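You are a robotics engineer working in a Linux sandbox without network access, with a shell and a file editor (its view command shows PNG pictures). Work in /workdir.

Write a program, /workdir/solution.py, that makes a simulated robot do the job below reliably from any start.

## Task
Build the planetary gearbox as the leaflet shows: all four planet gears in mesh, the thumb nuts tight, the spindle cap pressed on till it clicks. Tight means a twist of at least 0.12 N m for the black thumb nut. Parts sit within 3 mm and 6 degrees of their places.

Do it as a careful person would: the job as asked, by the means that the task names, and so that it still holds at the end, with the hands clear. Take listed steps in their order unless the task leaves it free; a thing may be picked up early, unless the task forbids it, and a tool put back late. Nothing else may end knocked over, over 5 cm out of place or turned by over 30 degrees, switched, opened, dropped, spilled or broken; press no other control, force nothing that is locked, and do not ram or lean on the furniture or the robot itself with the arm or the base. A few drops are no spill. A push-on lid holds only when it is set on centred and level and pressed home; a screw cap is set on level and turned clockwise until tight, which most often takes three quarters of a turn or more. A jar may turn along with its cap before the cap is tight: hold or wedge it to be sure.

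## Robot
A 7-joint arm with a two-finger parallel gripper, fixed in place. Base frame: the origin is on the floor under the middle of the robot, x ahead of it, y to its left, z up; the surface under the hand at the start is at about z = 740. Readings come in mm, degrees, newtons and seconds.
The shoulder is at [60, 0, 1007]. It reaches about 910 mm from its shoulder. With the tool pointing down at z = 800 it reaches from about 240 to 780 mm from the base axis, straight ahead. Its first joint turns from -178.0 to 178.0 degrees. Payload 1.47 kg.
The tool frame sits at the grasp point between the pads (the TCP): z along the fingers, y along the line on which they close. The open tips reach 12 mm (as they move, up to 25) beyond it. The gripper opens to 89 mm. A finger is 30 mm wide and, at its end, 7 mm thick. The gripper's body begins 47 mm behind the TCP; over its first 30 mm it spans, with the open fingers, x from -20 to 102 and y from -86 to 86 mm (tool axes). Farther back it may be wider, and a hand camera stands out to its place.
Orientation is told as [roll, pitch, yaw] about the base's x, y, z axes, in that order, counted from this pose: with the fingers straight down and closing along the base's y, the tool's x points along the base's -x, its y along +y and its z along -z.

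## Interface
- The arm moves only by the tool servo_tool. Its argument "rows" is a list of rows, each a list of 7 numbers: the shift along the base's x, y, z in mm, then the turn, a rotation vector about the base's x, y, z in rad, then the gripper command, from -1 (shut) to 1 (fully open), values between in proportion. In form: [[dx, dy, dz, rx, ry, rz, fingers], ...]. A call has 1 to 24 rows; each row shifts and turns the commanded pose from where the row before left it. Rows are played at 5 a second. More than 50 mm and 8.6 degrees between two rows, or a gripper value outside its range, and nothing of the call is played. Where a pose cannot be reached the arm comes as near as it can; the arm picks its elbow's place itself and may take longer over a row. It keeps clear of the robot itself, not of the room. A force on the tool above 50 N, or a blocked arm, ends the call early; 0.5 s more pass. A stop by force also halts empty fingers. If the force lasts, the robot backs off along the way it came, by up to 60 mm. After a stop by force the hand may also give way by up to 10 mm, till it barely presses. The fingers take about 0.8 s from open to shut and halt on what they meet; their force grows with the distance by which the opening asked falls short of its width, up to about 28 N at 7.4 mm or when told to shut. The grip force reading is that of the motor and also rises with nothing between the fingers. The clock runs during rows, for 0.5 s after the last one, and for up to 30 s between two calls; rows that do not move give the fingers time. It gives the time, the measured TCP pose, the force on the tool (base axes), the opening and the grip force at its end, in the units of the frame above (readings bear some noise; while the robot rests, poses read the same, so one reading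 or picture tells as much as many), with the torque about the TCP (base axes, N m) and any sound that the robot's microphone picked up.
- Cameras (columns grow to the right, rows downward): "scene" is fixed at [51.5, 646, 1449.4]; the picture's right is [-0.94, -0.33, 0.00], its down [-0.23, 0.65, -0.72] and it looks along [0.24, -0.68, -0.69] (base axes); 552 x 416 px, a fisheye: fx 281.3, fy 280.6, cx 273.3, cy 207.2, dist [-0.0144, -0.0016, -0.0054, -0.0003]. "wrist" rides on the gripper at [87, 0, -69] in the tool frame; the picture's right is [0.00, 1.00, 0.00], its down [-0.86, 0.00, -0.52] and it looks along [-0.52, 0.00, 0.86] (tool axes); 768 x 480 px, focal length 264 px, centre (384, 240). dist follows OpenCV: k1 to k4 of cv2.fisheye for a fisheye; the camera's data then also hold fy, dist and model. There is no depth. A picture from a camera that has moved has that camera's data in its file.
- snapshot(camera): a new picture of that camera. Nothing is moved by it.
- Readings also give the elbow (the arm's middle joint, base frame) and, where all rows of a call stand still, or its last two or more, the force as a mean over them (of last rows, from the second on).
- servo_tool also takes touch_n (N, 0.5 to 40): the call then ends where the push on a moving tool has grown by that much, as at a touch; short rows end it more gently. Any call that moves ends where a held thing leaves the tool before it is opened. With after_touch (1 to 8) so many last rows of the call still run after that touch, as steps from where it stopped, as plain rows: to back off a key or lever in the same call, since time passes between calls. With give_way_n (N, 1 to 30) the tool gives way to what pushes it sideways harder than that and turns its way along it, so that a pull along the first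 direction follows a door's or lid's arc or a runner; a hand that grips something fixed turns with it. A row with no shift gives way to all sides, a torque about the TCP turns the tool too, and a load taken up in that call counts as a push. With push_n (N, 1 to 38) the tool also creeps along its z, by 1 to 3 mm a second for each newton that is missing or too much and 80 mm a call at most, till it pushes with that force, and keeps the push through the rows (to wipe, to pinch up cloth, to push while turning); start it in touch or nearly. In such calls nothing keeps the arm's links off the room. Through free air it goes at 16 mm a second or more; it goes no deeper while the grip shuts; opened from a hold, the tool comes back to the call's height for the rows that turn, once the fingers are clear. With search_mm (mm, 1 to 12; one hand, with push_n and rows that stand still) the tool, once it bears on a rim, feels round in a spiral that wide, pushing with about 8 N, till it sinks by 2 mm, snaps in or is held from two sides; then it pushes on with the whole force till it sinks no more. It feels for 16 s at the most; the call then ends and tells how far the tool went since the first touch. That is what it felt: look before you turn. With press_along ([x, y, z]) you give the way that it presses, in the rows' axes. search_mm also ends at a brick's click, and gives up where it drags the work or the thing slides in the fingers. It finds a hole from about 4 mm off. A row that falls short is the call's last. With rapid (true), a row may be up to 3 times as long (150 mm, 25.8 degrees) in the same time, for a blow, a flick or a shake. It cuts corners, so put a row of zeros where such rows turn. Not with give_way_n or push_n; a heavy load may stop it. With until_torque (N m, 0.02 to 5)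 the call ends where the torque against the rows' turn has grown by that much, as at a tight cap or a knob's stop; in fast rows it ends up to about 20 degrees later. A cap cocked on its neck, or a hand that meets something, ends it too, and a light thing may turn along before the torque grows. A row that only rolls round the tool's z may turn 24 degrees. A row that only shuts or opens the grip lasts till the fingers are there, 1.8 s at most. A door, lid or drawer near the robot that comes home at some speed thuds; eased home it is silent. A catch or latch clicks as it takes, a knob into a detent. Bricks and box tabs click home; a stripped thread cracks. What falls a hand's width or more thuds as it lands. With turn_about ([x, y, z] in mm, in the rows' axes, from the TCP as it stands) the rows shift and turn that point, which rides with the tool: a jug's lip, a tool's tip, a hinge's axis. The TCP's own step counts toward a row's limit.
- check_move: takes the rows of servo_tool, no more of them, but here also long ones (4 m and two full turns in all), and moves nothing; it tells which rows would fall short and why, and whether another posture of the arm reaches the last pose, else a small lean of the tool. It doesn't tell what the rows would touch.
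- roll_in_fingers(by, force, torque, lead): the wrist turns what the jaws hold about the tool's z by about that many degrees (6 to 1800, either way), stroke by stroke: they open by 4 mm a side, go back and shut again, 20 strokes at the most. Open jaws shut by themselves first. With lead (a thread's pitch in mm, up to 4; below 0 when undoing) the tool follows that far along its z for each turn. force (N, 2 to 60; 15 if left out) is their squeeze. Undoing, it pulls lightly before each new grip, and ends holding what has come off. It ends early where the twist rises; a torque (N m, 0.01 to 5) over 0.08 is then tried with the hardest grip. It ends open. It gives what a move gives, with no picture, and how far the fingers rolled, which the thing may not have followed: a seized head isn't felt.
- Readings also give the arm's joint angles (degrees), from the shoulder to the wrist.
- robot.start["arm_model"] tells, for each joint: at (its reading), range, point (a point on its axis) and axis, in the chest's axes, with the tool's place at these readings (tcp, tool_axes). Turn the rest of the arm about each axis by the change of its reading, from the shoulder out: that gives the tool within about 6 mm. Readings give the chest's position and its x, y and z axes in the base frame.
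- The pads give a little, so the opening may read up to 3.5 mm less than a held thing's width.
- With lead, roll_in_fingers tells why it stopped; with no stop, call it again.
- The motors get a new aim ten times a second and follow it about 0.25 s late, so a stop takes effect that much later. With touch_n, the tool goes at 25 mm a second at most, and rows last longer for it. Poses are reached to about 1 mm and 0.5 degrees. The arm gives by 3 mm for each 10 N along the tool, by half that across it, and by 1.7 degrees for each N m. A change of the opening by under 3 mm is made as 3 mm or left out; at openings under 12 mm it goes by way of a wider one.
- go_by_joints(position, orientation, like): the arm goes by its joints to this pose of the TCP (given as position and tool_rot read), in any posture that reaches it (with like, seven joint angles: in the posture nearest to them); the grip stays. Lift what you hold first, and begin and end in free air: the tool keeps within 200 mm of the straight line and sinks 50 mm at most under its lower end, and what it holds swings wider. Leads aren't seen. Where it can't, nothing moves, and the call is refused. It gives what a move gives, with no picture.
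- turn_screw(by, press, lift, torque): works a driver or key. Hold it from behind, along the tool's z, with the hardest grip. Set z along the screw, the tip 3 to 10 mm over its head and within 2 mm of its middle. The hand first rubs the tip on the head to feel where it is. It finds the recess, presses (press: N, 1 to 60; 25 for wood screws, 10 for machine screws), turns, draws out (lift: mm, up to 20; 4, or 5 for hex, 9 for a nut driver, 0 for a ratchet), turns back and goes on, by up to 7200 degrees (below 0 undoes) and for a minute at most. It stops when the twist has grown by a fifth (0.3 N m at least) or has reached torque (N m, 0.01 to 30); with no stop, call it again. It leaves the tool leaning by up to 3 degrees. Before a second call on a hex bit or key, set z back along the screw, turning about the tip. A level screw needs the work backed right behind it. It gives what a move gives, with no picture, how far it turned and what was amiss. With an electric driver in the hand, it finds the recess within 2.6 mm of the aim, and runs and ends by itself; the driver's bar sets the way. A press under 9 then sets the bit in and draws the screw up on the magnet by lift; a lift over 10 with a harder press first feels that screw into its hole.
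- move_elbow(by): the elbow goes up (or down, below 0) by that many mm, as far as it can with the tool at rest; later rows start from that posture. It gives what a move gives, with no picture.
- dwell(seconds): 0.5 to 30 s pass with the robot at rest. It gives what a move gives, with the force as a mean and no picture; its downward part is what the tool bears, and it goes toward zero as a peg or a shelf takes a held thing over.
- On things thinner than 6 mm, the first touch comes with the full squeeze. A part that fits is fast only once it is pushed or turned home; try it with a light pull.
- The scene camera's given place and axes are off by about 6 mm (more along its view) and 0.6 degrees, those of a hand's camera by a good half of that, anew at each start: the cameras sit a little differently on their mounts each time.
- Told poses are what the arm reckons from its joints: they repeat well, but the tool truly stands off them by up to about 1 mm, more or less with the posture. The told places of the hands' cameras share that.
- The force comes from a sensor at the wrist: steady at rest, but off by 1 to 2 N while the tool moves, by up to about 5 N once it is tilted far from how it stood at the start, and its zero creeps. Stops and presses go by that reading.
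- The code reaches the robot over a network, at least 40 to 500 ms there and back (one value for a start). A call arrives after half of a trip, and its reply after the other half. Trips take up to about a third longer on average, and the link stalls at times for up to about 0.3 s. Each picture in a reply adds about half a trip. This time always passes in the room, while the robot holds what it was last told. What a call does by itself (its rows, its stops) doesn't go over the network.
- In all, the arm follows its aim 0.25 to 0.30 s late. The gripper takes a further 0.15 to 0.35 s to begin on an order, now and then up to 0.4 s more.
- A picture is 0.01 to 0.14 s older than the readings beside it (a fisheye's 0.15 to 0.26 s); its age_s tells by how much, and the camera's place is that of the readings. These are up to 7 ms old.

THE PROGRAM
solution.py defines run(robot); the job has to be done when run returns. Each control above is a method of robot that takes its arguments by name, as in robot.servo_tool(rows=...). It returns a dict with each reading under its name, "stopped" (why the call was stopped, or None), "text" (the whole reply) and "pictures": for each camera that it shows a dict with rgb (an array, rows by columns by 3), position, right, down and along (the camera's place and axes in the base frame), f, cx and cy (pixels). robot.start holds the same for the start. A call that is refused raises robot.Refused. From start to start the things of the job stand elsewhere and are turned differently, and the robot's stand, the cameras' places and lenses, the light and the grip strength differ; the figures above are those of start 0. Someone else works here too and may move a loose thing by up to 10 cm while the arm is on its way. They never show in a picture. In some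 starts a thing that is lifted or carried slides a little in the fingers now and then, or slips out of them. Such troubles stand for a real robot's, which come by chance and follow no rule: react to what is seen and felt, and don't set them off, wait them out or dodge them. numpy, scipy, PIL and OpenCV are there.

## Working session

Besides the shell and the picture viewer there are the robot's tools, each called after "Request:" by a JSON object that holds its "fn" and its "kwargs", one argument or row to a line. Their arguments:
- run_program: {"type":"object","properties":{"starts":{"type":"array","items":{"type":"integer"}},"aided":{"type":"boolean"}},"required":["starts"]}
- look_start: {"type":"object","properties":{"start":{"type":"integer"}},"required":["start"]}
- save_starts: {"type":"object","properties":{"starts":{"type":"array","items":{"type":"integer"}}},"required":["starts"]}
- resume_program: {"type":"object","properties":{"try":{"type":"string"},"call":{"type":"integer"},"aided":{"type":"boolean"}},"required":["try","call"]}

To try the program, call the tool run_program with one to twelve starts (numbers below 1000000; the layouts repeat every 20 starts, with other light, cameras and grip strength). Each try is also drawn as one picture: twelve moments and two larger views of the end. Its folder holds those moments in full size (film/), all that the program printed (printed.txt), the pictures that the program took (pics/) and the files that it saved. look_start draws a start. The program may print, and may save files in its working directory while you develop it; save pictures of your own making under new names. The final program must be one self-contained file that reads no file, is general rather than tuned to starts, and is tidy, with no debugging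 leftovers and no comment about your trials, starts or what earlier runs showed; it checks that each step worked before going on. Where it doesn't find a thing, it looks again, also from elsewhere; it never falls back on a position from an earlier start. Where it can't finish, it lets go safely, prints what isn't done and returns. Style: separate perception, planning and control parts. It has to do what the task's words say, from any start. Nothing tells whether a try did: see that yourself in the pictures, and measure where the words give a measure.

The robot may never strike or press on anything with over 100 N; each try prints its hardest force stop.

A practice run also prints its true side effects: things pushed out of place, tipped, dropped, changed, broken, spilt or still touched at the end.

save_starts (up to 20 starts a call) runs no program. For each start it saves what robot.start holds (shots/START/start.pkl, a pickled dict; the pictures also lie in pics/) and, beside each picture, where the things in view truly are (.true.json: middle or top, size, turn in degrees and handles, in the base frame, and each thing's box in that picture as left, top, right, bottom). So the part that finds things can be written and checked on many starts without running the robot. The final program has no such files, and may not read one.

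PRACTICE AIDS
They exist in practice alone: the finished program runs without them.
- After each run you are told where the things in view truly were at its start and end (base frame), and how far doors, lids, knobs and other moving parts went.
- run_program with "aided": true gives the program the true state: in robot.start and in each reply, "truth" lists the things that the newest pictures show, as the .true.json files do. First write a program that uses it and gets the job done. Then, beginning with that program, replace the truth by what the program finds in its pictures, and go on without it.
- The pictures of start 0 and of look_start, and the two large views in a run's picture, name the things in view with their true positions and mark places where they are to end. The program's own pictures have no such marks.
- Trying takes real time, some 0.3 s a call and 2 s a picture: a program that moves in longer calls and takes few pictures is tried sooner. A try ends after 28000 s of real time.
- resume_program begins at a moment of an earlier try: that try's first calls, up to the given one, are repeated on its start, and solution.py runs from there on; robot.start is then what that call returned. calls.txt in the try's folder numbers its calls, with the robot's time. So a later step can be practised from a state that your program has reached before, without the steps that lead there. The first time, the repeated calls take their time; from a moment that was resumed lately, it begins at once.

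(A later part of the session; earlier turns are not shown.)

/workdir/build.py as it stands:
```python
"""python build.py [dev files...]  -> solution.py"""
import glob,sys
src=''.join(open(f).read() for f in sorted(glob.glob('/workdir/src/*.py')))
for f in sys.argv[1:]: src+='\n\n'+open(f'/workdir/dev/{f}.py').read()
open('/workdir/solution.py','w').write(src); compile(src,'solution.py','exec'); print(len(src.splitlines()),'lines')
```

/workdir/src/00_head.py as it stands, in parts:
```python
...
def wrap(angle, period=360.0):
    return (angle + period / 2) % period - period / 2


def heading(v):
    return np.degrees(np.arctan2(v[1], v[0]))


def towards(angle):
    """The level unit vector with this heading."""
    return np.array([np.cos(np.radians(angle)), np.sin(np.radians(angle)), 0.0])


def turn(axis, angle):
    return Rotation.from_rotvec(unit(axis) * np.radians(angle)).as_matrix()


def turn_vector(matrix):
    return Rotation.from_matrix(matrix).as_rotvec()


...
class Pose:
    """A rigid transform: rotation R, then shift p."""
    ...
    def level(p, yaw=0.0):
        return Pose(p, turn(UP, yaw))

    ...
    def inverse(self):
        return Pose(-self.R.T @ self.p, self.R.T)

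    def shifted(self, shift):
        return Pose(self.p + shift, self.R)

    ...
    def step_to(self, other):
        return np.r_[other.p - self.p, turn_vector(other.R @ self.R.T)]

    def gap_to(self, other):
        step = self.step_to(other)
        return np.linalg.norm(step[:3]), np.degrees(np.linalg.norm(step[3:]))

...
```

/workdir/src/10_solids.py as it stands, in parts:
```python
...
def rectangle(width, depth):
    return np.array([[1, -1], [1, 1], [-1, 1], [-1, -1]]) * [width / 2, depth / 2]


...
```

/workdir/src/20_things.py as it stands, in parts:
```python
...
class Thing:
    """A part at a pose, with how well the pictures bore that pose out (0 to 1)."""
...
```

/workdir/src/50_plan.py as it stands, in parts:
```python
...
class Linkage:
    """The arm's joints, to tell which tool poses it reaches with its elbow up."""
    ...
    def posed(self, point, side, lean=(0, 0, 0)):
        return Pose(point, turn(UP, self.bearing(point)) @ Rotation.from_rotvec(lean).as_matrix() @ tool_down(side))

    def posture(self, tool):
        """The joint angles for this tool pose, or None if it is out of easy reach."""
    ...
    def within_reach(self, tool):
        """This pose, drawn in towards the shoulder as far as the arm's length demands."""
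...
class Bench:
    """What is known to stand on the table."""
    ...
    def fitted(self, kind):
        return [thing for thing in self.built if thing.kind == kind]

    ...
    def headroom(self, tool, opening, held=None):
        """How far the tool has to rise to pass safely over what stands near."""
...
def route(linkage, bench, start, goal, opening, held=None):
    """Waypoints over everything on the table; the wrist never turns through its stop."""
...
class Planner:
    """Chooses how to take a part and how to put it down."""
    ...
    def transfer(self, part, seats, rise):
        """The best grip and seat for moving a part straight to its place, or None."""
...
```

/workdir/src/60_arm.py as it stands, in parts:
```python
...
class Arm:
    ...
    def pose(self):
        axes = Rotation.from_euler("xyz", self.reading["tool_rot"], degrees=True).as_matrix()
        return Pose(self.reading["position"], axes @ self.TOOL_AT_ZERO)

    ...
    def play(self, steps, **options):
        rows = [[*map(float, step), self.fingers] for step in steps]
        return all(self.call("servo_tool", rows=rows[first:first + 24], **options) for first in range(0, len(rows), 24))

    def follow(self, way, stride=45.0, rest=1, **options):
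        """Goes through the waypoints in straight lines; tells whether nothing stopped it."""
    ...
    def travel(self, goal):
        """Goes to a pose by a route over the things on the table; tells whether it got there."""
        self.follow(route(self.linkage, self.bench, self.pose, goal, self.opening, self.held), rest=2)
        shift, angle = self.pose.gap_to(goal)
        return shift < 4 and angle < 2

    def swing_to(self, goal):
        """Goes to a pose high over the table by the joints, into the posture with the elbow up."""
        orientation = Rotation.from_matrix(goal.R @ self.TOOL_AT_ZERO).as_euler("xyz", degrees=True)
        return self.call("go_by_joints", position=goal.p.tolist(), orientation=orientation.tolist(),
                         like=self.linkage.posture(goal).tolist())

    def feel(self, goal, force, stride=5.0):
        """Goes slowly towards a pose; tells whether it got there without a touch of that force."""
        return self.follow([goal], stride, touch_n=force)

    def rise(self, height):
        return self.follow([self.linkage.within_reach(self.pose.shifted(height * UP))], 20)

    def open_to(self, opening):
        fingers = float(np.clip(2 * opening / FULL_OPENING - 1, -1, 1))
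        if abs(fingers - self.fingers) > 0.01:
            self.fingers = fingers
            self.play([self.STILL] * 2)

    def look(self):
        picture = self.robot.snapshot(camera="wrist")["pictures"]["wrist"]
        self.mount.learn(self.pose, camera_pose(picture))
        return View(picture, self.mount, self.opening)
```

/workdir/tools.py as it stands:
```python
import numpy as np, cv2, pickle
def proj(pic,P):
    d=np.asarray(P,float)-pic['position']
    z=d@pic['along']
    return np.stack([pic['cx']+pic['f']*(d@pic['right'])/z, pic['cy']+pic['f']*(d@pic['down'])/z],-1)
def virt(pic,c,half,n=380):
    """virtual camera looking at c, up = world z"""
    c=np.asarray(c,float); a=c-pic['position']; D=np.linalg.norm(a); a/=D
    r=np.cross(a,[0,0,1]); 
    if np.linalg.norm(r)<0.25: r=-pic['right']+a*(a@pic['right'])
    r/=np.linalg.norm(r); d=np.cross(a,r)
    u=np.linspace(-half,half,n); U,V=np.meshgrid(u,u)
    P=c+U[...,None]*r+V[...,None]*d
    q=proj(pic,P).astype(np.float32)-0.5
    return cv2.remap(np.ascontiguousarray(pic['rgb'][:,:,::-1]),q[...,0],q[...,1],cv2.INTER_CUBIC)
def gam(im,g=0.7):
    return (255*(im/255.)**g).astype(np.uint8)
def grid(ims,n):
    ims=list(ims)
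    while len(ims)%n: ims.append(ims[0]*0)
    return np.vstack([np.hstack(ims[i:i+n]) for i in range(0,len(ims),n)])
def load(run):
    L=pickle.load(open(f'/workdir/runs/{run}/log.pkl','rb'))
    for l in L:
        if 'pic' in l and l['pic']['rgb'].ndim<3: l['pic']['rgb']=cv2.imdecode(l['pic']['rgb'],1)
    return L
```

```bash
cd /workdir && cat > dev/trace.py <<'E'
# ---- dev instrumentation ----
import pickle as _pk, time as _tm, traceback as _tb
np.set_printoptions(precision=2, suppress=True, linewidth=200)
_LOG = open('log.txt', 'w'); _PICS = []; _STATE = {'n': 0, 't': 0.0}
def note(*a):
    print(f"[{_STATE['t']:.0f}s #{_STATE['n']}]", *[round(float(x), 2) if isinstance(x, (float, np.floating)) else x for x in a], file=_LOG, flush=True)
def _ps(p): return f"p{np.round(p.p,2)} yaw{p.yaw:.1f} tilt{p.tilt:.1f}"
Thing.__repr__ = lambda s: f"<{s.kind} {_ps(s.pose)} s{s.support:.2f}>"
class _Traced:
    def __init__(s, robot):
        s._r = robot; s.start = robot.start; s.Refused = robot.Refused; s.truth = robot.start.get('truth')
    def __getattr__(s, name):
        def call(**kw):
            r = getattr(s._r, name)(**kw); _STATE['n'] += 1
            if 'time' in r: _STATE['t'] = r['time']
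            if r.get('truth'): s.truth = r['truth']
            opts = {k: (np.round(v, 2).tolist() if isinstance(v, (list, float)) else v) for k, v in kw.items() if k != 'rows'}
            if 'rows' in kw: opts['n'] = len(kw['rows']); opts['d'] = np.round(np.sum(kw['rows'], 0)[:3], 1).tolist()
            if name == 'snapshot':
                pic = dict(r['pictures'][kw['camera']]); pic['rgb'] = cv2.imencode('.png', pic['rgb'])[1]
                _PICS.append(dict(pic=pic, pose=_STATE.get('pose'), width=_STATE.get('w'), truth=r.get('truth'), n=_STATE['n']))
                note('  snap', len(_PICS) - 1)
            elif 'position' in r:
                _STATE['pose'] = (np.array(r['position']), Rotation.from_euler('xyz', r['tool_rot'], degrees=True).as_matrix() @ np.diag([-1., 1, -1])); _STATE['w'] = r['grip_width']
                extra = [l for l in r['text'].splitlines() if l.split(':')[0].strip() not in r and 'joints allow' not in l and not l.startswith('truth')]
                note('  ', name, opts, '->', r['position'], r['tool_rot'], 'F', r.get('mean force') or r['ft_force'], 'T', r['torque'], 'w', r['grip_width'], r['grip_force'], 'q', np.round(r['joint angles']).astype(int).tolist(),
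                     {k: v for k, v in r.items() if k not in ('stopped', 'text', 'time', 'position', 'tool_rot', 'ft_force', 'mean force', 'torque', 'grip_width', 'grip_force', 'joint angles', 'elbow', 'pictures', 'truth', 'chest position', 'chest axes') and 'joints allow' not in k} or '', str(r['stopped'] or '')[:110], ' | '.join(extra)[:400])
            else: note('  ', name, r['text'][:300])
            return r
        return call
_run = run
def run(robot):
    try: _run(_Traced(robot))
    except Exception:
        note(_tb.format_exc()); print(_tb.format_exc()[-600:])
    finally: _pk.dump(_PICS, open('log.pkl', 'wb'))
E
cat > dev/exp1.py <<'E'
KIND={'gearbox base':'base','thrust bearing':'bearing','planet carrier':'carrier','ring gear':'ring','sun gear':'sun','planet gear':'planet','top bracket':'bracket','black thumb nut':'nut','gearbox crank':'crank','spindle cap':'cap'}
def true_thing(t):
    k=KIND[t['name']]; s=SHAPES[k]; R=turn(UP,t['yaw']); c=(s.low+s.high)/2
    p=np.array(t['centre'])-R@c; p[2]=t['foot_top_z'][0]
    return Thing(k,Pose(p,R))
IN_HAND=(1,0.3,1.5,0.7,4,3)
ENTRY=dict(bearing=67,carrier=60,ring=53.4,sun=54,planet=18.2,bracket=16.4,nut=7.3,crank=8.2,cap=9)
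class Job:
    def __init__(s,robot):
        s.robot=robot; s.bench=Bench(); s.linkage=Linkage(robot.start); s.arm=Arm(robot,s.linkage,s.bench); s.planner=Planner(s.linkage,s.bench)
    def survey(s):
        th={}
        for az in (55,0,-55):
            s.arm.swing_to(s.linkage.posed(s.linkage.shoulder*[1,1,0]+500*towards(az)+1090*UP,0)); s.arm.look()
            for t in s.robot.truth: th[(t['name'],tuple(t['centre']))]=t
        T=[true_thing(t) for t in th.values() if t['name'] in KIND]
        s.bench.built=[t for t in T if t.kind=='base']; s.bench.loose=[t for t in T if t.kind!='base']
        for t in th.values():
            if 'board' in t['name']: s.bench.boards.append(Pose.level(t['centre'],t['yaw'])(np.c_[rectangle(*t['size'][:2]),np.zeros(4)])[:,:2])
        note(T)
    def calibrate(s):
        b=s.bench.built[0]; V=[]
        for side in (-100,0,100):
            t=s.linkage.posed(b.pose.p+120*UP,side); s.arm.travel(t.shifted(-20*t.R[:,0])); V.append(s.arm.look())
        r=fit(V,b,STANDING,calibrate=True); r=fit(V,r,STANDING,calibrate=True,rounds=NEAR_FIT,prior=b.pose); s.bench.built[0]=r
        note('base',r,s.arm.mount.error.p,np.degrees(turn_vector(s.arm.mount.error.R)))
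    def seats(s,kind):
        b=s.bench.built[0].pose; z=dict(bearing=9,carrier=16,ring=9,sun=22,planet=22,bracket=47.6,nut=55.1,crank=55.8,cap=67)[kind]
        p=b([0,0,z]); yaw=b.yaw; n=len(s.bench.fitted(kind))
        if kind in('sun','planet'):
            c=s.bench.fitted('carrier')[0].pose; ring=s.bench.fitted('ring')[0].pose
            if kind=='sun': yaw+=wrap(4*wrap(c.yaw-yaw,90)-3*wrap(ring.yaw-yaw,120),30)
            else:
                p=c(PINS[n]+6*UP); yaw+=15+wrap(c.yaw-yaw,90)+3*(wrap(ring.yaw-yaw,120)-wrap(c.yaw-yaw,90))
                note('planet yaw by ring',wrap(yaw-b.yaw,30),'by sun',wrap(15+2*wrap(c.yaw-b.yaw,90)-wrap(s.bench.fitted('sun')[0].pose.yaw-b.yaw,30),30))
        if kind=='nut': p=b(STUDS[n]+z*UP)
        if kind=='crank': yaw+=wrap(s.bench.fitted('sun')[0].pose.yaw-yaw,60)
        return [Pose.level(p,yaw+a) for a in range(0,360,PERIOD[kind] or 15)]
    def others(s,t): return [o for o in s.bench.things if o is not t and np.linalg.norm(o.middle-t.middle)<150]
    def refit_built(s,view,extra=()):
        for i,t in enumerate(s.bench.built):
            r=fit([view],t,(2,2,0.3 if t.kind=='base' else 1,.2,.2,3 if t.kind in('base','ring','bracket') else 8),[o for o in s.bench.built if o is not t]+list(extra),NEAR_FIT)
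            b=s.bench.built[0].pose; rel=b.inverse()@r.pose
            note('   built',t.kind,_ps(rel if i else r.pose),round(r.support,2))
            if r.support>0.3 and t.kind in('base','carrier','sun','ring','planet'): s.bench.built[i]=r if i==0 else r.at(Pose.level([*r.pose.p[:2],t.pose.p[2]],r.pose.yaw))
    def in_hand(s,view,extra=()):
        h=s.arm.held; tool=view.tool
        r=fit([view],h.at(tool@h.pose),IN_HAND,extra,NEAR_FIT,axes=tool.R); new=r.at(tool.inverse()@r.pose)
        st=h.pose.step_to(new.pose); note('in hand',st[:3],np.degrees(st[3:]),r.support); return new
    def pick(s,kind):
        a=s.arm; part=min([t for t in s.bench.loose if t.kind==kind],key=lambda t:np.linalg.norm(t.middle-s.bench.built[0].middle))
        t0=_tm.time(); grip,seat=s.planner.transfer(part,s.seats(kind),90); note('PLAN',kind,part,grip.pose.p,heading(grip.pose.R[:,0]),grip.cost,_tm.time()-t0)
        tool=part.pose@grip.pose; a.fingers=2*grip.opening/89-1
        a.travel(s.linkage.within_reach(tool.shifted(-60*tool.axis))); v=a.look()
        r=fit([v],part,STANDING,s.others(part)); note('found',r,part.pose.step_to(r.pose)[:3]); s.bench.loose.remove(part)
        if not PERIOD[kind]: r=r.at(Pose.level(r.pose.p,part.pose.yaw))
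        part=r; tool=part.pose@grip.pose
        a.follow([tool.shifted(-25*tool.axis)],20); a.feel(tool,6); a.open_to(0)
        a.held=part.at(a.pose.inverse()@part.pose); s.in_hand(a.look())
        a.rise(10); a.play([a.STILL]*2)
        return seat
    def hover(s,kind,seat):
        a=s.arm; tool=seat@a.held.pose.inverse(); tool=tool.shifted(UP*s.bench.headroom(tool,a.opening,a.held)); a.travel(tool)
        v=a.look(); a.held=s.in_hand(v,s.bench.built); s.refit_built(v,[a.held.at(v.tool@a.held.pose)])
        seat=min(s.seats(kind),key=lambda x:x.gap_to(seat)[1])
        return seat
    def left(s,seat):
        st=seat.step_to(s.arm.pose@s.arm.held.pose); note('off seat',st[:3],np.degrees(st[3:])); return st[2]
    def insert(s,kind,seat):
        a=s.arm; tool=seat@a.held.pose.inverse()
        a.follow([tool.shifted((ENTRY[kind]+4)*UP)],10); s.left(seat); a.play([a.STILL]*2)
        a.feel(tool.shifted(-2*UP),6); left=s.left(seat)
        for k in range(2):
            if left>1.5 and kind not in('nut','cap'):
                a.play([a.STILL]*3,push_n=10,search_mm=3); left=s.left(seat)
                if left>1.5: a.feel(a.pose.shifted(-(left+2)*UP),8); left=s.left(seat)
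        a.play([a.STILL]*2)
    def release(s,kind,seat):
        a=s.arm; a.open_to(a.opening+7); s.bench.built.append(Thing(kind,seat)); a.held=None
        a.rise(max(40,860-a.pose.p[2])); s.refit_built(a.look())
def run(robot):
    j=Job(robot); j.survey(); j.calibrate(); a=j.arm
    for kind in ['bearing','carrier','ring','sun']+['planet']*4+['bracket','nut']:
        seat=j.pick(kind); seat=j.hover(kind,seat); j.insert(kind,seat)
        if kind=='nut':
            a.look()
            for k in range(2): a.call('roll_in_fingers',by=360,force=15,torque=0.2,lead=1.0); a.look()
        j.release(kind,seat)
E
python build.py exp1 trace && cat > tmp/t2.py <<'E'
exec(open('/workdir/dev/lib.py').read())
st=pickle.load(open('shots/5/start.pkl','rb')); K=Linkage(st); B=Bench(); P=Planner(K,B)
T=json.load(open('shots/5/pics/000_scene.true.json'))['things']
TT=[true_thing(t) for t in T if t['name'] in KIND]; B.built=[t for t in TT if t.kind=='base']; B.loose=[t for t in TT if t.kind!='base']
b=B.built[0].pose
for t in B.loose:
    z=dict(bearing=9,carrier=16,ring=9,sun=22,planet=22,bracket=47.6,nut=55.1,crank=55.8,cap=67)[t.kind]
    t0=time.time(); r=P.transfer(t,[Pose.level(b([24*(t.kind=='planet'),0,z+.5]),b.yaw+a) for a in range(0,360,PERIOD[t.kind] or 15)],90)
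    if r is None: print(t.kind,None); continue
    g,s=r; w=route(K,B,t.pose@g.pose,s@g.pose,g.width,t.at(g.pose.inverse()))
    print(t.kind,g.pose.p,round(g.cost,2),K.posture(t.pose@g.pose),K.posture(s@g.pose)[6].round(),round(time.time()-t0,2),[int(x.p[2]) for x in w])
E
python tmp/t2.py
```

```text
1016 lines
bearing [ 0.    0.   26.33] 0.0 [ 62.84   0.23   0.   153.15   0.    26.61  -2.14] 23.0 7.08 [854, 855, 855, 855, 855, 855, 854, 775]
carrier [ 0.    0.   21.77] 0.0 [ 58.36  13.73   0.   137.19  -0.    29.07  -8.62] -37.0 0.15 [849, 851, 851, 851, 851, 851, 778]
ring [ 54.99 -31.75  39.16] 0.6 [ 83.    16.19   0.   129.46  -0.    34.35   7.01] 27.0 0.04 [838, 842, 842, 842, 867, 867, 867, 867, 867, 867, 788]
sun [ 0.    0.   45.66] 0.0 [ 72.57   1.26   0.   148.62  -0.    30.12   7.59] 8.0 0.18 [848, 850, 871, 873, 875, 875, 875, 875, 808]
planet [ 0.    0.   40.12] 0.0 [ 88.02  11.74   0.   135.85  -0.    32.41   8.04] 51.0 0.44 [839, 841, 843, 844, 844, 866, 868, 869, 869, 869, 869, 869, 802]
planet [ 0.    0.   40.12] 0.0 [ 80.95   6.45   0.   143.27  -0.    30.28   0.97] 51.0 0.39 [843, 844, 844, 844, 866, 868, 869, 869, 869, 869, 869, 802]
planet [ 0.    0.   40.12] 0.0 [  7.    24.62   0.   116.16  -0.    39.22  13.02] 51.0 0.45 [831, 833, 851, 866, 868, 870, 870, 870, 802]
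planet [ 0.    0.   40.12] 0.0 [  2.82  34.07   0.   100.42  -0.    45.5  -14.16] 51.0 0.45 [823, 831, 833, 834, 851, 866, 868, 869, 869, 869, 802]
bracket [-30.31 -17.5   26.36] 0.0 [  9.94  33.88   0.   103.31  -0.    42.8   13.95] 25.0 0.04 [819, 823, 823, 850, 854, 858, 858, 858, 858, 858, 814]
crank [ 0.    0.   26.21] 0.0 [ 18.72  31.45   0.   107.57  -0.    40.97  93.74] 53.0 0.13 [819, 846, 854, 862, 862, 862, 862, 822]
nut [ 0.    0.   29.07] 0.0 [  8.66   8.62   0.   142.88  -0.    28.5   -3.32] -7.0 0.12 [808, 846, 853, 859, 863, 863, 863, 863, 824]
nut [ 0.    0.   29.07] 0.0 [  3.24  16.14   0.   131.76  -0.    32.1   -4.75] -7.0 0.12 [808, 814, 830, 851, 857, 862, 862, 862, 862, 824]
nut [ 0.    0.   29.07] 0.0 [  1.65  24.17   0.   119.05  -0.    36.78   5.67] -7.0 0.13 [812, 817, 817, 830, 851, 857, 862, 862, 862, 862, 824]
cap [ 0.    0.   29.16] 0.0 [ -2.07  32.11   0.   105.93  -0.    41.95   1.95] 8.0 0.42 [812, 817, 817, 817, 818, 830, 851, 857, 862, 862, 862, 862, 836]
```

Request:
{"fn": "run_program", "kwargs": {
  "starts": [5,25],
  "aided": true
}}

```text
start 5: the program ran to its end; ended at 428 s after 194 calls; force stops 0; side effects: none; picture: runs/006_start5/film.png
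truly, at the start (base frame, mm): gearbox base middle [403.0, 269.0, 778.0], turned -15.0 degrees; thrust bearing middle [221.0, 314.0, 759.0], turned -40.0 degrees; planet carrier middle [286.0, 367.0, 761.0], turned 157.0 degrees; ring gear middle [140.0, 526.0, 768.0], turned -74.0 degrees; sun gear middle [172.0, 357.0, 770.0], turned -40.0 degrees; planet gear middle [75.0, 436.0, 760.0], turned -40.0 degrees; planet gear middle [123.0, 396.0, 760.0], turned -40.0 degrees; planet gear middle [579.0, 64.0, 760.0], turned -66.0 degrees; planet gear middle [642.0, 29.0, 760.0], turned -103.0 degrees; top bracket middle [667.0, 108.0, 753.0], turned -34.0 degrees; gearbox crank middle [591.0, 167.0, 765.0], turned -75.0 degrees; black thumb nut middle [459.0, 61.0, 756.0], turned 12.0 degrees; black thumb nut middle [515.0, 26.0, 756.0], turned -52.0 degrees; black thumb nut middle [571.0, 15.0, 756.0], turned -34.0 degrees; spindle cap middle [623.0, -20.0, 756.0], turned -34.0 degrees; gear board middle [199.0, 436.0, 750.0], turned -40.0 degrees
truly, at the end (base frame, mm): gearbox base middle [400.0, 264.0, 778.0], turned -14.0 degrees; planet carrier middle [400.0, 263.0, 769.0], turned 171.0 degrees; ring gear middle [406.0, 258.0, 769.0], turned -134.0 degrees; sun gear middle [401.0, 264.0, 784.0], turned -118.0 degrees; planet gear middle [404.0, 287.0, 774.0], turned -64.0 degrees; planet gear middle [377.0, 267.0, 774.0], turned -67.0 degrees; planet gear middle [424.0, 260.0, 774.0], turned -126.0 degrees; top bracket middle [410.0, 255.0, 793.0], turned -134.0 degrees; gearbox crank middle [591.0, 167.0, 765.0], turned -75.0 degrees; black thumb nut middle [413.0, 316.0, 807.0], turned 48.0 degrees; black thumb nut middle [515.0, 26.0, 756.0], turned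 -52.0 degrees; black thumb nut middle [571.0, 15.0, 756.0], turned -34.0 degrees; spindle cap middle [623.0, -20.0, 756.0], turned -34.0 degrees; gearbox leaflet middle [616.0, 456.0, 873.0], turned -39.0 degrees; gear board middle [199.0, 436.0, 750.0], turned -40.0 degrees; cover board middle [594.0, 99.0, 744.0], turned -34.0 degrees

start 25: the program ran to its end; ended at 409 s after 197 calls; force stops 0; side effects: none; picture: runs/006_start25/film.png
truly, at the start (base frame, mm): gearbox base middle [403.0, 269.0, 778.0], turned -15.0 degrees; thrust bearing middle [221.0, 314.0, 759.0], turned -40.0 degrees; planet carrier middle [286.0, 367.0, 761.0], turned 157.0 degrees; ring gear middle [140.0, 526.0, 768.0], turned -74.0 degrees; sun gear middle [172.0, 357.0, 770.0], turned -40.0 degrees; planet gear middle [75.0, 436.0, 760.0], turned -40.0 degrees; planet gear middle [123.0, 396.0, 760.0], turned -40.0 degrees; planet gear middle [579.0, 64.0, 760.0], turned -66.0 degrees; planet gear middle [642.0, 29.0, 760.0], turned -103.0 degrees; top bracket middle [667.0, 108.0, 753.0], turned -34.0 degrees; gearbox crank middle [591.0, 167.0, 765.0], turned -75.0 degrees; black thumb nut middle [459.0, 61.0, 756.0], turned 12.0 degrees; black thumb nut middle [515.0, 26.0, 756.0], turned -52.0 degrees; black thumb nut middle [571.0, 15.0, 756.0], turned -34.0 degrees; spindle cap middle [623.0, -20.0, 756.0], turned -34.0 degrees; cover board middle [594.0, 99.0, 744.0], turned -34.0 degrees
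truly, at the end (base frame, mm): gearbox base middle [402.0, 265.0, 778.0], turned -15.0 degrees; planet carrier middle [402.0, 265.0, 769.0], turned 163.0 degrees; ring gear middle [408.0, 260.0, 769.0], turned -135.0 degrees; sun gear middle [402.0, 265.0, 784.0], turned -48.0 degrees; planet gear middle [409.0, 288.0, 774.0], turned -59.0 degrees; planet gear middle [379.0, 272.0, 774.0], turned -90.0 degrees; planet gear middle [425.0, 258.0, 774.0], turned -117.0 degrees; top bracket middle [406.0, 278.0, 793.0], turned -15.0 degrees; gearbox crank middle [591.0, 167.0, 765.0], turned -75.0 degrees; black thumb nut middle [416.0, 317.0, 807.0], turned 46.0 degrees; black thumb nut middle [515.0, 26.0, 756.0], turned -52.0 degrees; black thumb nut middle [571.0, 15.0, 756.0], turned -34.0 degrees; spindle cap middle [623.0, -20.0, 756.0], turned -34.0 degrees; gearbox leaflet middle [616.0, 456.0, 873.0], turned -39.0 degrees; gear board middle [199.0, 436.0, 750.0], turned -40.0 degrees; cover board middle [594.0, 99.0, 744.0], turned -34.0 degrees
```

```bash
cd /workdir && cat > dev/show.sh <<'E'
#!/bin/bash
# show.sh run [from to]: the log without free moves
grep -v "snap\|go_by_joints" /workdir/runs/$1/log.txt | awk '!(/servo_tool \{.n.:/ && !/stopped/ && /d.: \[/ && !/d.: \[0.0, 0.0, 0.0\]/)' | sed -e "s/ q \[[^]]*\]//" -e "s/servo_tool //" -e "s/stopped in row \([0-9]*\): the force on the tool changed by as much as was asked.*/TOUCH r\1/" -e "s/'//g" -e 's/  */ /g' | cut -c1-${W:-260}
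E
chmod +x dev/show.sh; dev/show.sh 006_start5 | sed -n 2,75p
```

```text
[21s #12] base <base p[402.79 268.33 740.02] yaw-14.6 tilt0.1 s0.76> [-1.91 -1.61 5.38] [-0.04 0.36 0.13]
[21s #12] PLAN bearing <bearing p[221. 314. 756.] yaw-40.0 tilt0.0 s0.00> [ 0. 0. 26.33] 105.0 0.0 13.12
[39s #14] found <bearing p[220.67 313.87 755.99] yaw-39.7 tilt0.0 s0.78> [-0.33 -0.13 -0.01]
[42s #16] {touch_n: 6, n: 7, d: [0.1, -0.1, -25.1]} -> [220.5, 313.5, 781.8] [-0.1, 0.0, -114.8] F [-0.2, 0.2, 0.0] T [-0.03, -0.03, 0.0] w 29.9 0.0 
[44s #17] {n: 2, d: [0.0, 0.0, 0.0]} -> [220.5, 313.5, 781.8] [-0.1, 0.0, -114.8] F [-0.2, 0.31, 0.1] T [-0.05, -0.05, 0.0] w 22.1 27.5 
[44s #18] in hand [ 0.22 0.01 -0.47] [ 0.22 0.48 -0.15] 0.76
[46s #20] {n: 2, d: [0.0, 0.0, 0.0]} -> [220.8, 313.5, 792.1] [-0.1, 0.0, -114.8] F [-0.08, 0.31, -0.25] T [-0.04, -0.01, 0.0] w 22.1 28.2 
[50s #22] in hand [ 0.09 -0.01 -0.4 ] [ 0.21 0.35 -0.27] 0.8
[50s #22] built base p[402.61 268.39 740.3 ] yaw-14.7 tilt0.1 0.76
[51s #23] off seat [-0.1 0.43 71.18] [0.24 0.32 0.14]
[52s #24] {n: 2, d: [0.0, 0.0, 0.0]} -> [402.1, 268.7, 845.9] [-0.1, -0.6, -164.6] F [-0.12, -0.04, 0.21] T [0.02, -0.03, 0.01] w 22.1 27.3 
[56s #25] {touch_n: 6, n: 16, d: [0.2, -0.3, -73.2]} -> [402.4, 268.3, 775.5] [-0.1, -0.1, -164.7] F [0.2, 0.1, 0.4] T [-0.05, -0.04, 0.01] w 22.1 27.8 {stopped in row 16: "the force on the tool changed by as much as was asked; the commanded pose now lies on t
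[56s #25] off seat [0.22 0.04 0.78] [ 0.27 -0.19 0.04]
[57s #26] {n: 2, d: [0.0, 0.0, 0.0]} -> [402.4, 268.3, 775.6] [-0.1, -0.1, -164.7] F [0.03, 0.19, 0.41] T [-0.03, -0.02, 0.01] w 22.1 28.0 
[59s #27] {n: 2, d: [0.0, 0.0, 0.0]} -> [402.4, 268.3, 775.5] [-0.1, -0.1, -164.7] F [-0.12, 0.29, 0.24] T [-0.04, -0.02, 0.01] w 28.9 0.0 
[61s #29] built base p[402.82 268.52 740.3 ] yaw-14.7 tilt0.1 0.78
[61s #29] built bearing p[-0.51 -0.02 9.18] yaw-75.1 tilt0.1 0.83
[61s #29] PLAN carrier <carrier p[286. 367. 749.] yaw157.0 tilt0.0 s0.00> [ 0. 0. 21.77] -90.0 0.0 1.01
[65s #31] found <carrier p[285.78 366.7 749.06] yaw156.8 tilt0.2 s0.77> [-0.22 -0.3 0.06]
[69s #33] {touch_n: 6, n: 6, d: [-0.7, 0.1, -24.4]} -> [285.6, 367.4, 771.3] [0.2, -0.2, -113.4] F [-0.3, 0.2, 0.0] T [-0.02, -0.05, 0.0] w 68.7 0.1 
[71s #34] {n: 2, d: [0.0, 0.0, 0.0]} -> [285.6, 367.3, 771.5] [0.2, -0.2, -113.1] F [-0.11, 0.19, 0.07] T [-0.04, -0.01, 0.0] w 59.8 27.5 
[71s #35] in hand [ 0.26 -0.3 -0.74] [ 0.45 0.14 -0.15] 0.67
[74s #37] {n: 2, d: [0.0, 0.0, 0.0]} -> [285.6, 367.1, 780.6] [0.2, -0.2, -113.1] F [0.05, 0.13, -0.32] T [-0.03, 0.0, 0.0] w 59.8 28.0 
[76s #39] in hand [ 0.23 -0.25 -0.73] [ 0.38 0.18 -0.13] 0.68
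[76s #39] built base p[402.74 267.72 740.06] yaw-14.8 tilt0.1 0.75
[76s #39] built bearing p[-0.21 0.48 9.49] yaw-73.4 tilt0.1 0.75
[78s #40] off seat [-0.41 -0.11 64.03] [0.33 0.16 0.21]
[79s #41] {n: 2, d: [0.0, 0.0, 0.0]} -> [402.3, 267.8, 841.9] [0.4, 0.1, -104.7] F [-0.23, 0.18, -0.48] T [-0.03, -0.04, 0.01] w 59.8 27.7 
[82s #42] {touch_n: 6, n: 15, d: [0.3, 0.2, -66.1]} -> [402.7, 268.6, 779.0] [0.6, -0.5, -104.6] F [0.4, 0.7, 0.9] T [0.01, -0.02, 0.01] w 59.8 27.8 {stopped in row 15: "the force on the tool changed by as much as was asked; the commanded pose now lies on the 
[82s #42] off seat [0.14 0.44 1.24] [-0.33 0.02 0.21]
[83s #43] {n: 2, d: [0.0, 0.0, 0.0]} -> [402.7, 268.6, 779.1] [0.6, -0.5, -104.6] F [0.33, 0.65, 0.39] T [-0.01, -0.01, 0.01] w 59.8 28.0 
[85s #44] {n: 2, d: [0.0, 0.0, 0.0]} -> [402.7, 268.6, 779.1] [0.6, -0.5, -104.6] F [0.01, 0.26, 0.09] T [-0.02, -0.02, 0.01] w 66.6 0.1 
[87s #46] built base p[402.8 267.62 739.87] yaw-14.7 tilt0.2 0.75
[87s #46] built bearing p[-0.07 0.79 9.42] yaw-75.0 tilt0.2 0.09
[87s #46] built carrier p[-0.18 0.33 17.18] yaw180.0 tilt0.1 0.76
[87s #46] PLAN ring <ring p[132.07 523.73 749. ] yaw-74.0 tilt0.0 s0.00> [ 54.99 -31.75 39.16] 150.0 0.6 0.03
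[90s #48] found <ring p[131.63 523.95 748.87] yaw-74.1 tilt0.1 s0.82> [-0.44 0.23 -0.13]
[94s #50] {touch_n: 6, n: 6, d: [-0.1, -0.5, -24.6]} -> [116.2, 461.9, 788.5] [0.3, -0.4, -104.1] F [0.1, 0.1, -0.2] T [-0.02, 0.02, 0.0] w 25.5 0.0 
[95s #51] {n: 2, d: [0.0, 0.0, 0.0]} -> [116.3, 462.0, 788.7] [0.3, -0.4, -104.1] F [0.16, 0.06, -0.14] T [0.01, 0.02, -0.01] w 16.7 28.0 
[95s #52] in hand [ 0.43 0.05 -0.33] [ 0.03 -0.16 -0.29] 0.73
[98s #54] {n: 2, d: [0.0, 0.0, 0.0]} -> [116.0, 461.8, 798.2] [0.3, -0.5, -104.1] F [0.09, 0.2, -0.66] T [-0.08, 0.02, 0.0] w 16.7 27.9 
[101s #56] in hand [ 0.35 0.08 -0.31] [ 0. -0.23 -0.27] 0.74
[101s #56] built base p[402.72 268.24 739.63] yaw-14.7 tilt0.2 0.78
[101s #56] built bearing p[-0.37 -0.54 9.73] yaw-75.0 tilt0.2 0.54
[101s #56] built carrier p[-0.1 -0.18 16.99] yaw-179.8 tilt0.1 0.81
[103s #57] off seat [ 0.56 0.78 58.1 ] [ 0.03 -0.05 -0.01]
[104s #58] {n: 2, d: [0.0, 0.0, 0.0]} -> [341.0, 252.1, 845.7] [0.4, -0.1, -165.0] F [0.09, 0.41, -0.61] T [-0.05, 0.05, 0.0] w 16.7 27.8 
[107s #59] {touch_n: 6, n: 13, d: [-0.4, -0.7, -59.9]} -> [341.1, 251.2, 789.3] [0.3, 0.1, -165.0] F [0.0, 0.2, 0.0] T [-0.02, 0.01, 0.01] w 16.7 28.0 {stopped in row 13: "the force on the tool changed by as much as was asked; the commanded pose now lies on th
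[107s #59] off seat [ 0.62 -0.2 1.71] [ 0.05 -0.15 -0.01]
[115s #60] {push_n: 10, search_mm: 3, n: 3, d: [0.0, 0.0, 0.0]} -> [339.2, 249.0, 788.5] [0.0, 1.9, -165.3] F [-0.23, 0.24, 7.17] T [-0.02, 0.01, 0.02] w 16.7 28.0 {the tool went since the first touch: [-2.2, -2.8, -0.9], stopped in row 3: it sank and bears ag
[115s #60] off seat [-0.09 -2.23 2.96] [ 0.8 -1.81 -0.3 ]
[116s #61] {touch_n: 8, n: 2, d: [0.0, 0.0, -5.0]} -> [339.4, 249.2, 788.1] [0.0, 1.9, -165.3] F [0.6, 0.2, -1.0] T [0.01, 0.06, 0.02] w 16.7 28.0 {stopped in row 2: "the force on the tool changed by as much as was asked; the commanded pose now lies on the row
[116s #61] off seat [ 0.11 -2.03 2.56] [ 0.8 -1.81 -0.3 ]
[127s #62] {push_n: 10, search_mm: 3, n: 3, d: [0.0, 0.0, 0.0]} -> [336.4, 245.9, 786.1] [0.4, 4.1, -164.9] F [0.04, -0.93, 7.06] T [0.11, -0.02, -0.03] w 16.7 28.4 {the tool went since the first touch: [-3.4, -4.0, -1.6], stopped in row 3: it sank and bears a
[127s #62] off seat [-1.62 -4.79 3.11] [ 0.99 -4.04 0.09]
[128s #63] {touch_n: 8, n: 3, d: [0.0, 0.0, -5.1]} -> [336.7, 246.4, 786.1] [0.4, 4.0, -164.9] F [0.5, 0.0, -0.5] T [0.04, 0.04, 0.01] w 16.7 28.2 {stopped in row 2: "the force on the tool changed by as much as was asked; the commanded pose now lies on the row
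[128s #63] off seat [-1.37 -4.31 2.99] [ 0.97 -3.94 0.09]
[129s #64] {n: 2, d: [0.0, 0.0, 0.0]} -> [336.6, 246.2, 786.1] [0.4, 4.0, -164.9] F [0.59, 0.08, -0.41] T [-0.01, 0.02, 0.03] w 16.7 27.9 
[130s #65] {n: 2, d: [0.0, 0.0, 0.0]} -> [336.5, 246.2, 786.1] [0.4, 4.0, -164.9] F [0.33, -0.05, -0.3] T [0.0, 0.05, 0.01] w 24.1 0.1 
[132s #67] built base p[401.91 268.61 739.96] yaw-15.5 tilt0.3 0.34
[132s #67] built bearing p[ 0.82 -0.4 9.36] yaw-74.2 tilt0.3 0.15
[132s #67] built carrier p[ 0.96 -0.92 15.81] yaw-178.5 tilt0.3 0.35
[132s #67] built ring p[ 1.17 -0.52 8.87] yaw-119.9 tilt0.3 0.23
[132s #67] PLAN sun <sun p[172. 357. 749.] yaw-40.0 tilt0.0 s0.00> [ 0. 0. 45.66] 120.0 0.0 1.6
[137s #69] found <sun p[172.14 356.81 748.91] yaw-39.7 tilt0.0 s0.75> [ 0.14 -0.19 -0.09]
[141s #71] {touch_n: 6, n: 6, d: [-0.7, -0.5, -24.5]} -> [172.6, 356.6, 795.0] [0.2, -0.3, -100.0] F [0.1, 0.3, 0.0] T [-0.04, 0.0, 0.0] w 26.9 0.0 
[142s #72] {n: 2, d: [0.0, 0.0, 0.0]} -> [172.2, 356.6, 795.1] [0.1, -0.3, -100.0] F [0.18, 0.37, 0.02] T [-0.05, 0.04, 0.0] w 18.0 28.1 
[142s #73] in hand [-0.34 0.06 0.93] [ 0.27 0.65 -0.23] 0.68
[145s #75] {n: 2, d: [0.0, 0.0, 0.0]} -> [171.9, 356.5, 804.6] [0.1, -0.3, -100.0] F [-0.2, 0.19, -0.22] T [-0.03, -0.03, 0.0] w 18.0 27.5 
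[150s #77] in hand [-0.05 0.17 0.54] [ 0.13 0.32 -0.26] 0.69
[150s #77] built base p[400.97 266.54 739.87] yaw-15.4 tilt0.3 0.39
[150s #77] built bearing p[0.49 2.49 9.51] yaw-74.3 tilt0.3 0.06
[150s #77] built carrier p[ 0.08 0.05 15.89] yaw179.1 tilt0.3 0.42
[150s #77] built ring p[1.2 1. 8.06] yaw-119.6 tilt0.2 0.28
```

```bash
cd /workdir && sed -i 's/ | cut/ -e "s\/{stopped in row \\([0-9]*\\): .the force on the tool changed.*\/TOUCH\/" | cut/' dev/show.sh && W=200 dev/show.sh 006_start25 | sed -n 76,400p | grep -v "built bearing\|n: 2, d: \[0.0, 0.0, 0.0\]\|PLAN" | sed 's/T \[[^]]*\] //' | cut -c1-170 | head -90
```

```text
[144s #78] built carrier p[-0.25 -1.12 17.62] yaw174.7 tilt0.3 0.78
[144s #78] built ring p[-0.1 1.38 8.34] yaw-119.8 tilt0.4 0.31
[145s #79] off seat [ 0.46 0.78 58.35] [0.26 0.15 0.23]
[147s #81] {touch_n: 6, n: 14, d: [-0.6, -0.5, -60.4]} -> [402.7, 269.0, 861.2] [-0.1, 0.1, -109.6] F [0.0, -0.1, 0.0] w 18.1 28.2 TOUCH
[147s #81] off seat [ 0.96 1.38 53.65] [0.26 0.15 0.23]
[154s #82] {push_n: 10, search_mm: 3, n: 3, d: [0.0, 0.0, 0.0]} -> [400.8, 265.8, 808.2] [0.3, 0.5, -109.6] F [-0.63, -1.44, 3.65] w 18.1 27.9 {the tool went since the fi
[154s #82] off seat [-0.53 -1.63 0.65] [ 0.5 -0.37 0.23]
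[157s #86] built base p[401.18 265.38 739.71] yaw-14.5 tilt0.5 0.68
[157s #86] built carrier p[-0.08 0.44 17.29] yaw175.8 tilt0.3 0.75
[157s #86] built ring p[-0.66 1.54 10.34] yaw-118.2 tilt0.3 0.34
[157s #86] built sun p[ 0.22 -0.54 22.08] yaw-50.3 tilt0.5 0.7
[157s #86] planet yaw by ring -1.21 by sun -3.07
[170s #88] found <planet p[578.55 65.46 748.93] yaw-65.8 tilt0.1 s0.71> [-0.45 1.46 -0.07]
[173s #90] {touch_n: 6, n: 7, d: [0.1, -0.6, -25.3]} -> [575.5, 64.9, 788.8] [0.1, 0.0, -170.4] F [0.6, -0.3, 0.3] w 21.8 0.1 
[174s #92] in hand [0.03 0.24 0.61] [ 0.28 1.61 -0.1 ] 0.57
[180s #96] in hand [-0.02 0.36 0.56] [-0.04 1.31 -3. ] 0.64
[180s #96] built base p[401.12 265.69 739.85] yaw-14.6 tilt0.0 0.8
[180s #96] built carrier p[-0.05 0.24 17.12] yaw176.0 tilt0.2 0.78
[180s #96] built ring p[-0.64 -0.56 9.28] yaw-120.1 tilt0.2 0.81
[180s #96] built sun p[-0.19 -0.2 21.57] yaw-50.5 tilt0.0 0.76
[180s #96] planet yaw by ring -7.41 by sun -2.48
[182s #97] off seat [-0.22 -0.09 21.98] [-0.26 -0.31 -0.3 ]
[184s #99] {touch_n: 6, n: 6, d: [0.3, -0.1, -24.2]} -> [375.8, 274.2, 802.8] [0.0, -1.5, 170.6] F [0.7, 0.0, 1.1] w 14.1 28.2 TOUCH
[184s #99] off seat [-0.63 0.03 0.26] [0.02 0.15 0.3 ]
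[188s #103] built base p[401.02 265.59 739.78] yaw-14.7 tilt0.0 0.8
[188s #103] built carrier p[ 0.22 0.13 16.93] yaw175.4 tilt0.3 0.78
[188s #103] built ring p[-0.84 -0.03 9.15] yaw-120.3 tilt0.2 0.81
[188s #103] built sun p[-0.23 -0.24 21.62] yaw-48.2 tilt0.2 0.75
[188s #103] built planet p[-24.2 1.96 22.71] yaw-66.8 tilt0.1 0.76
[188s #103] planet yaw by ring -6.66 by sun -6.06
[201s #105] found <planet p[121.6 395.96 748.95] yaw-39.6 tilt0.0 s0.75> [-1.4 -0.04 -0.05]
[204s #107] {touch_n: 6, n: 6, d: [0.3, 0.4, -24.8]} -> [121.5, 392.7, 788.8] [0.2, 0.1, -99.7] F [0.1, 0.2, 0.2] w 24.1 0.1 
[206s #109] in hand [-0.16 0.64 0.66] [0.19 1.92 0.51] 0.59
[211s #113] in hand [-0.18 0.59 0.69] [0.24 2.1 0.72] 0.59
[211s #113] built base p[401.15 265.73 739.81] yaw-14.7 tilt0.1 0.78
[211s #113] built carrier p[ 0.31 0.1 16.87] yaw175.5 tilt0.2 0.8
[211s #113] built ring p[-0.37 -0.56 9. ] yaw-120.3 tilt0.3 0.8
[211s #113] built sun p[ 0.13 -0.56 21.71] yaw-48.5 tilt0.2 0.76
[211s #113] built planet p[-23.96 1.77 22.62] yaw-66.6 tilt0.1 0.76
[211s #113] planet yaw by ring -6.78 by sun -5.58
[213s #114] off seat [-0.1 0.32 22.44] [ 0.22 -0.06 -0.15]
[216s #116] {touch_n: 6, n: 6, d: [0.1, -0.2, -24.4]} -> [392.5, 241.4, 803.1] [0.4, -1.9, -110.5] F [-0.1, -0.6, 1.1] w 14.1 28.3 TOUCH
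[216s #116] off seat [-0.24 -0.24 0.34] [ 0.13 -0.02 0.35]
[220s #120] built base p[401.15 265.86 740.1 ] yaw-14.6 tilt0.1 0.77
[220s #120] built carrier p[ 0.01 0.27 17.03] yaw176.4 tilt0.1 0.79
[220s #120] built ring p[ 0.02 -0.82 9.2 ] yaw-120.0 tilt0.2 0.79
[220s #120] built sun p[ 0.05 -0.42 21.55] yaw-48.6 tilt0.1 0.76
[220s #120] built planet p[-24.21 1.57 22.22] yaw-65.8 tilt0.1 0.75
[220s #120] built planet p[ -1.75 -24.07 22.39] yaw-35.5 tilt0.1 0.75
[220s #120] planet yaw by ring -7.64 by sun -3.71
[231s #122] found <planet p[641.82 29.97 748.94] yaw-102.5 tilt0.0 s0.70> [-0.18 0.97 -0.06]
[234s #124] {touch_n: 6, n: 6, d: [0.1, -0.3, -24.5]} -> [644.3, 29.6, 789.7] [-0.1, 0.0, -177.3] F [0.1, 0.1, 0.2] w 23.7 0.1 
[236s #126] in hand [-0.08 0.5 0.38] [0.74 1.88 0.51] 0.55
[241s #130] in hand [-0.04 0.47 0.34] [0.87 1.82 0.52] 0.52
[241s #130] built base p[400.15 265.66 739.74] yaw-14.7 tilt0.1 0.81
[241s #130] built carrier p[ 0.83 0.33 17.31] yaw176.1 tilt0.1 0.73
[241s #130] built ring p[ 0.14 -0.33 9.5 ] yaw-119.9 tilt0.1 0.78
[241s #130] built sun p[ 0.07 0.06 21.84] yaw-47.8 tilt0.1 0.71
[241s #130] built planet p[-24. 1.52 22.39] yaw-63.9 tilt0.1 0.48
[241s #130] built planet p[ -1.44 -23.62 22.39] yaw-35.7 tilt0.1 0.7
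[241s #130] planet yaw by ring -6.84 by sun -4.96
[243s #131] off seat [ 0.42 0.3 22.36] [-0.2 -0.1 -0.27]
[246s #133] {touch_n: 6, n: 6, d: [-0.3, -0.3, -24.5]} -> [427.7, 258.0, 802.9] [0.9, -1.8, 174.4] F [-0.3, 0.1, 1.1] w 14.1 27.2 TOUCH
[246s #133] off seat [-0.05 -0.33 -0.23] [-0.19 -0. 0.23]
[250s #137] built base p[399.98 265.63 739.57] yaw-14.7 tilt0.2 0.78
[250s #137] built carrier p[ 0.84 0.22 16.89] yaw176.4 tilt0.1 0.73
[250s #137] built ring p[0.69 0.1 9.73] yaw-119.9 tilt0.2 0.78
[250s #137] built sun p[-0.07 -0.13 22.3 ] yaw-45.7 tilt0.2 0.72
[250s #137] built planet p[-24.32 1.58 22.58] yaw-64.4 tilt0.2 0.55
[250s #137] built planet p[ -1.08 -24.01 22.93] yaw-34.2 tilt0.1 0.66
[250s #137] built planet p[24.71 -1.62 22.45] yaw-96.1 tilt0.2 0.74
[250s #137] planet yaw by ring -7.54 by sun -6.47
[262s #139] found <planet p[ 73.96 435.74 748.94] yaw-39.7 tilt0.0 s0.72> [-1.04 -0.26 -0.06]
[265s #141] {touch_n: 6, n: 6, d: [-0.7, 0.2, -24.0]} -> [75.2, 438.4, 789.5] [0.3, 0.0, -99.7] F [0.2, 0.0, 0.3] w 23.7 0.1 
[266s #143] in hand [-0.16 0.67 0.37] [0.76 1.15 1.65] 0.55
[272s #147] in hand [0.01 0.72 0.42] [0.68 2.02 1.65] 0.59
[272s #147] built base p[401.02 264.62 739.56] yaw-14.7 tilt0.1 0.78
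[272s #147] built carrier p[ 0.16 0.17 15.94] yaw176.3 tilt0.2 0.7
[272s #147] built ring p[0.37 0.21 9.56] yaw-119.9 tilt0.1 0.77
[272s #147] built sun p[-0.33 -0.05 22.16] yaw-45.3 tilt0.2 0.62
[272s #147] built planet p[-24.38 1.93 22.67] yaw-67.1 tilt0.1 0.65
[272s #147] built planet p[ -2.4 -23.7 22.54] yaw-35.3 tilt0.1 0.23
[272s #147] built planet p[24.6 -1.08 23.08] yaw-96.0 tilt0.2 0.7
[272s #147] planet yaw by ring -7.4 by sun -7.13
[274s #148] off seat [ 0.05 0.74 21.37] [ 0.45 -0.12 -0.03]
[277s #150] {touch_n: 6, n: 6, d: [0.0, -0.5, -23.5]} -> [410.7, 291.8, 803.1] [0.7, -2.1, -110.5] F [0.4, -0.1, 0.7] w 14.1 27.6 TOUCH
[277s #150] off seat [0.59 0.15 0.21] [ 0.05 0.24 -0.04]
[281s #154] built base p[400.74 264.74 739.52] yaw-14.7 tilt0.2 0.78
[281s #154] built carrier p[ 0.26 0.32 16.62] yaw-178.6 tilt0.1 0.68
[281s #154] built ring p[0.31 0.38 9.51] yaw-119.9 tilt0.1 0.77
```

```bash
cd /workdir && for r in 5 25; do grep -A14 "PLAN nut" runs/006_start$r/log.txt >/dev/null; W=700 dev/show.sh 006_start$r | grep -B7 -A1 "roll_in" | cut -c1-620; done
```

```text
[361s #182] built planet p[-2.56 24.6 22.5 ] yaw-54.0 tilt0.2 0.64
[361s #182] built bracket p[-0.24 0.43 48.44] yaw-120.3 tilt0.1 0.74
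[362s #183] off seat [ 0.11 0.32 11.28] [ 0.33 0.01 -0.07]
[364s #184] {n: 2, d: [0.0, 0.0, 0.0]} -> [412.8, 315.1, 838.7] [-0.1, 0.3, -133.3] F [-0.07, 0.22, -0.51] T [-0.03, -0.02, 0.0] w 24.5 27.8 
[365s #185] {touch_n: 6, n: 4, d: [-0.2, -0.0, -13.5]} -> [413.0, 315.6, 834.0] [0.0, -0.2, -133.3] F [0.1, 0.6, 0.1] T [-0.06, -0.05, 0.0] w 24.5 28.4 TOUCH
[365s #185] off seat [0.26 0.47 6.79] [-0.11 0.28 -0.08]
[366s #186] {n: 2, d: [0.0, 0.0, 0.0]} -> [413.0, 315.6, 834.0] [0.0, -0.2, -133.3] F [-0.09, 0.52, -0.23] T [-0.06, -0.06, 0.01] w 24.5 27.8 
[395s #188] roll_in_fingers {by: 360, force: 15, torque: 0.2, lead: 1.0} -> [412.8, 315.8, 833.5] [0.7, -0.2, -133.4] F [0.0, 0.2, -0.23] T [-0.03, -0.02, 0.01] w 37.7 0.0 {fingers rolled: 360.0, strokes: 4} 
[424s #190] roll_in_fingers {by: 360, force: 15, torque: 0.2, lead: 1.0} -> [413.2, 316.3, 831.8] [0.8, -0.4, -133.3] F [-0.33, 0.35, -0.24] T [-0.01, -0.03, 0.01] w 36.4 0.2 {fingers rolled: 360.0, strokes: 4} 
[426s #192] {n: 2, d: [0.0, 0.0, 0.0]} -> [413.2, 316.3, 831.9] [0.8, -0.4, -133.3] F [-0.24, 0.25, -0.18] T [-0.03, -0.03, 0.01] w 43.5 0.1 
[343s #185] built planet p[ 0.5 24.5 22.31] yaw-43.8 tilt0.2 0.66
[343s #185] built bracket p[ 0.43 -0.29 48.48] yaw-0.1 tilt0.1 0.73
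[345s #186] off seat [-0.14 -0.58 11.26] [-0.1 -0.15 0.16]
[346s #187] {n: 2, d: [0.0, 0.0, 0.0]} -> [414.6, 316.6, 839.4] [-0.4, -0.1, -134.9] F [0.25, 0.06, 0.15] T [-0.01, 0.01, 0.0] w 24.4 27.2 
[347s #188] {touch_n: 6, n: 4, d: [0.0, 0.5, -13.6]} -> [415.0, 317.3, 835.3] [-0.4, -0.1, -134.9] F [0.4, 0.6, 0.8] T [-0.03, 0.07, 0.01] w 24.4 27.6 TOUCH
[347s #188] off seat [0.46 0.12 7.46] [-0.1 -0.15 0.16]
[348s #189] {n: 2, d: [0.0, 0.0, 0.0]} -> [415.0, 317.3, 835.3] [-0.4, -0.1, -134.9] F [0.26, 0.46, 0.69] T [-0.05, 0.05, 0.02] w 24.4 27.9 
[377s #191] roll_in_fingers {by: 360, force: 15, torque: 0.2, lead: 1.0} -> [415.3, 317.7, 834.3] [-0.5, -0.2, -135.3] F [0.23, 0.1, 0.13] T [-0.03, 0.06, -0.01] w 37.7 0.0 {fingers rolled: 360.0, strokes: 4} 
[406s #193] roll_in_fingers {by: 360, force: 15, torque: 0.2, lead: 1.0} -> [415.1, 317.7, 832.7] [-0.8, -0.4, -135.8] F [0.27, 0.28, 0.19] T [-0.07, 0.03, -0.02] w 36.3 0.2 {fingers rolled: 360.0, strokes: 4} 
[408s #195] {n: 2, d: [0.0, 0.0, 0.0]} -> [415.1, 317.7, 832.7] [-0.8, -0.4, -135.8] F [0.25, 0.26, 0.22] T [-0.03, 0.05, -0.02] w 43.7 0.1 
```

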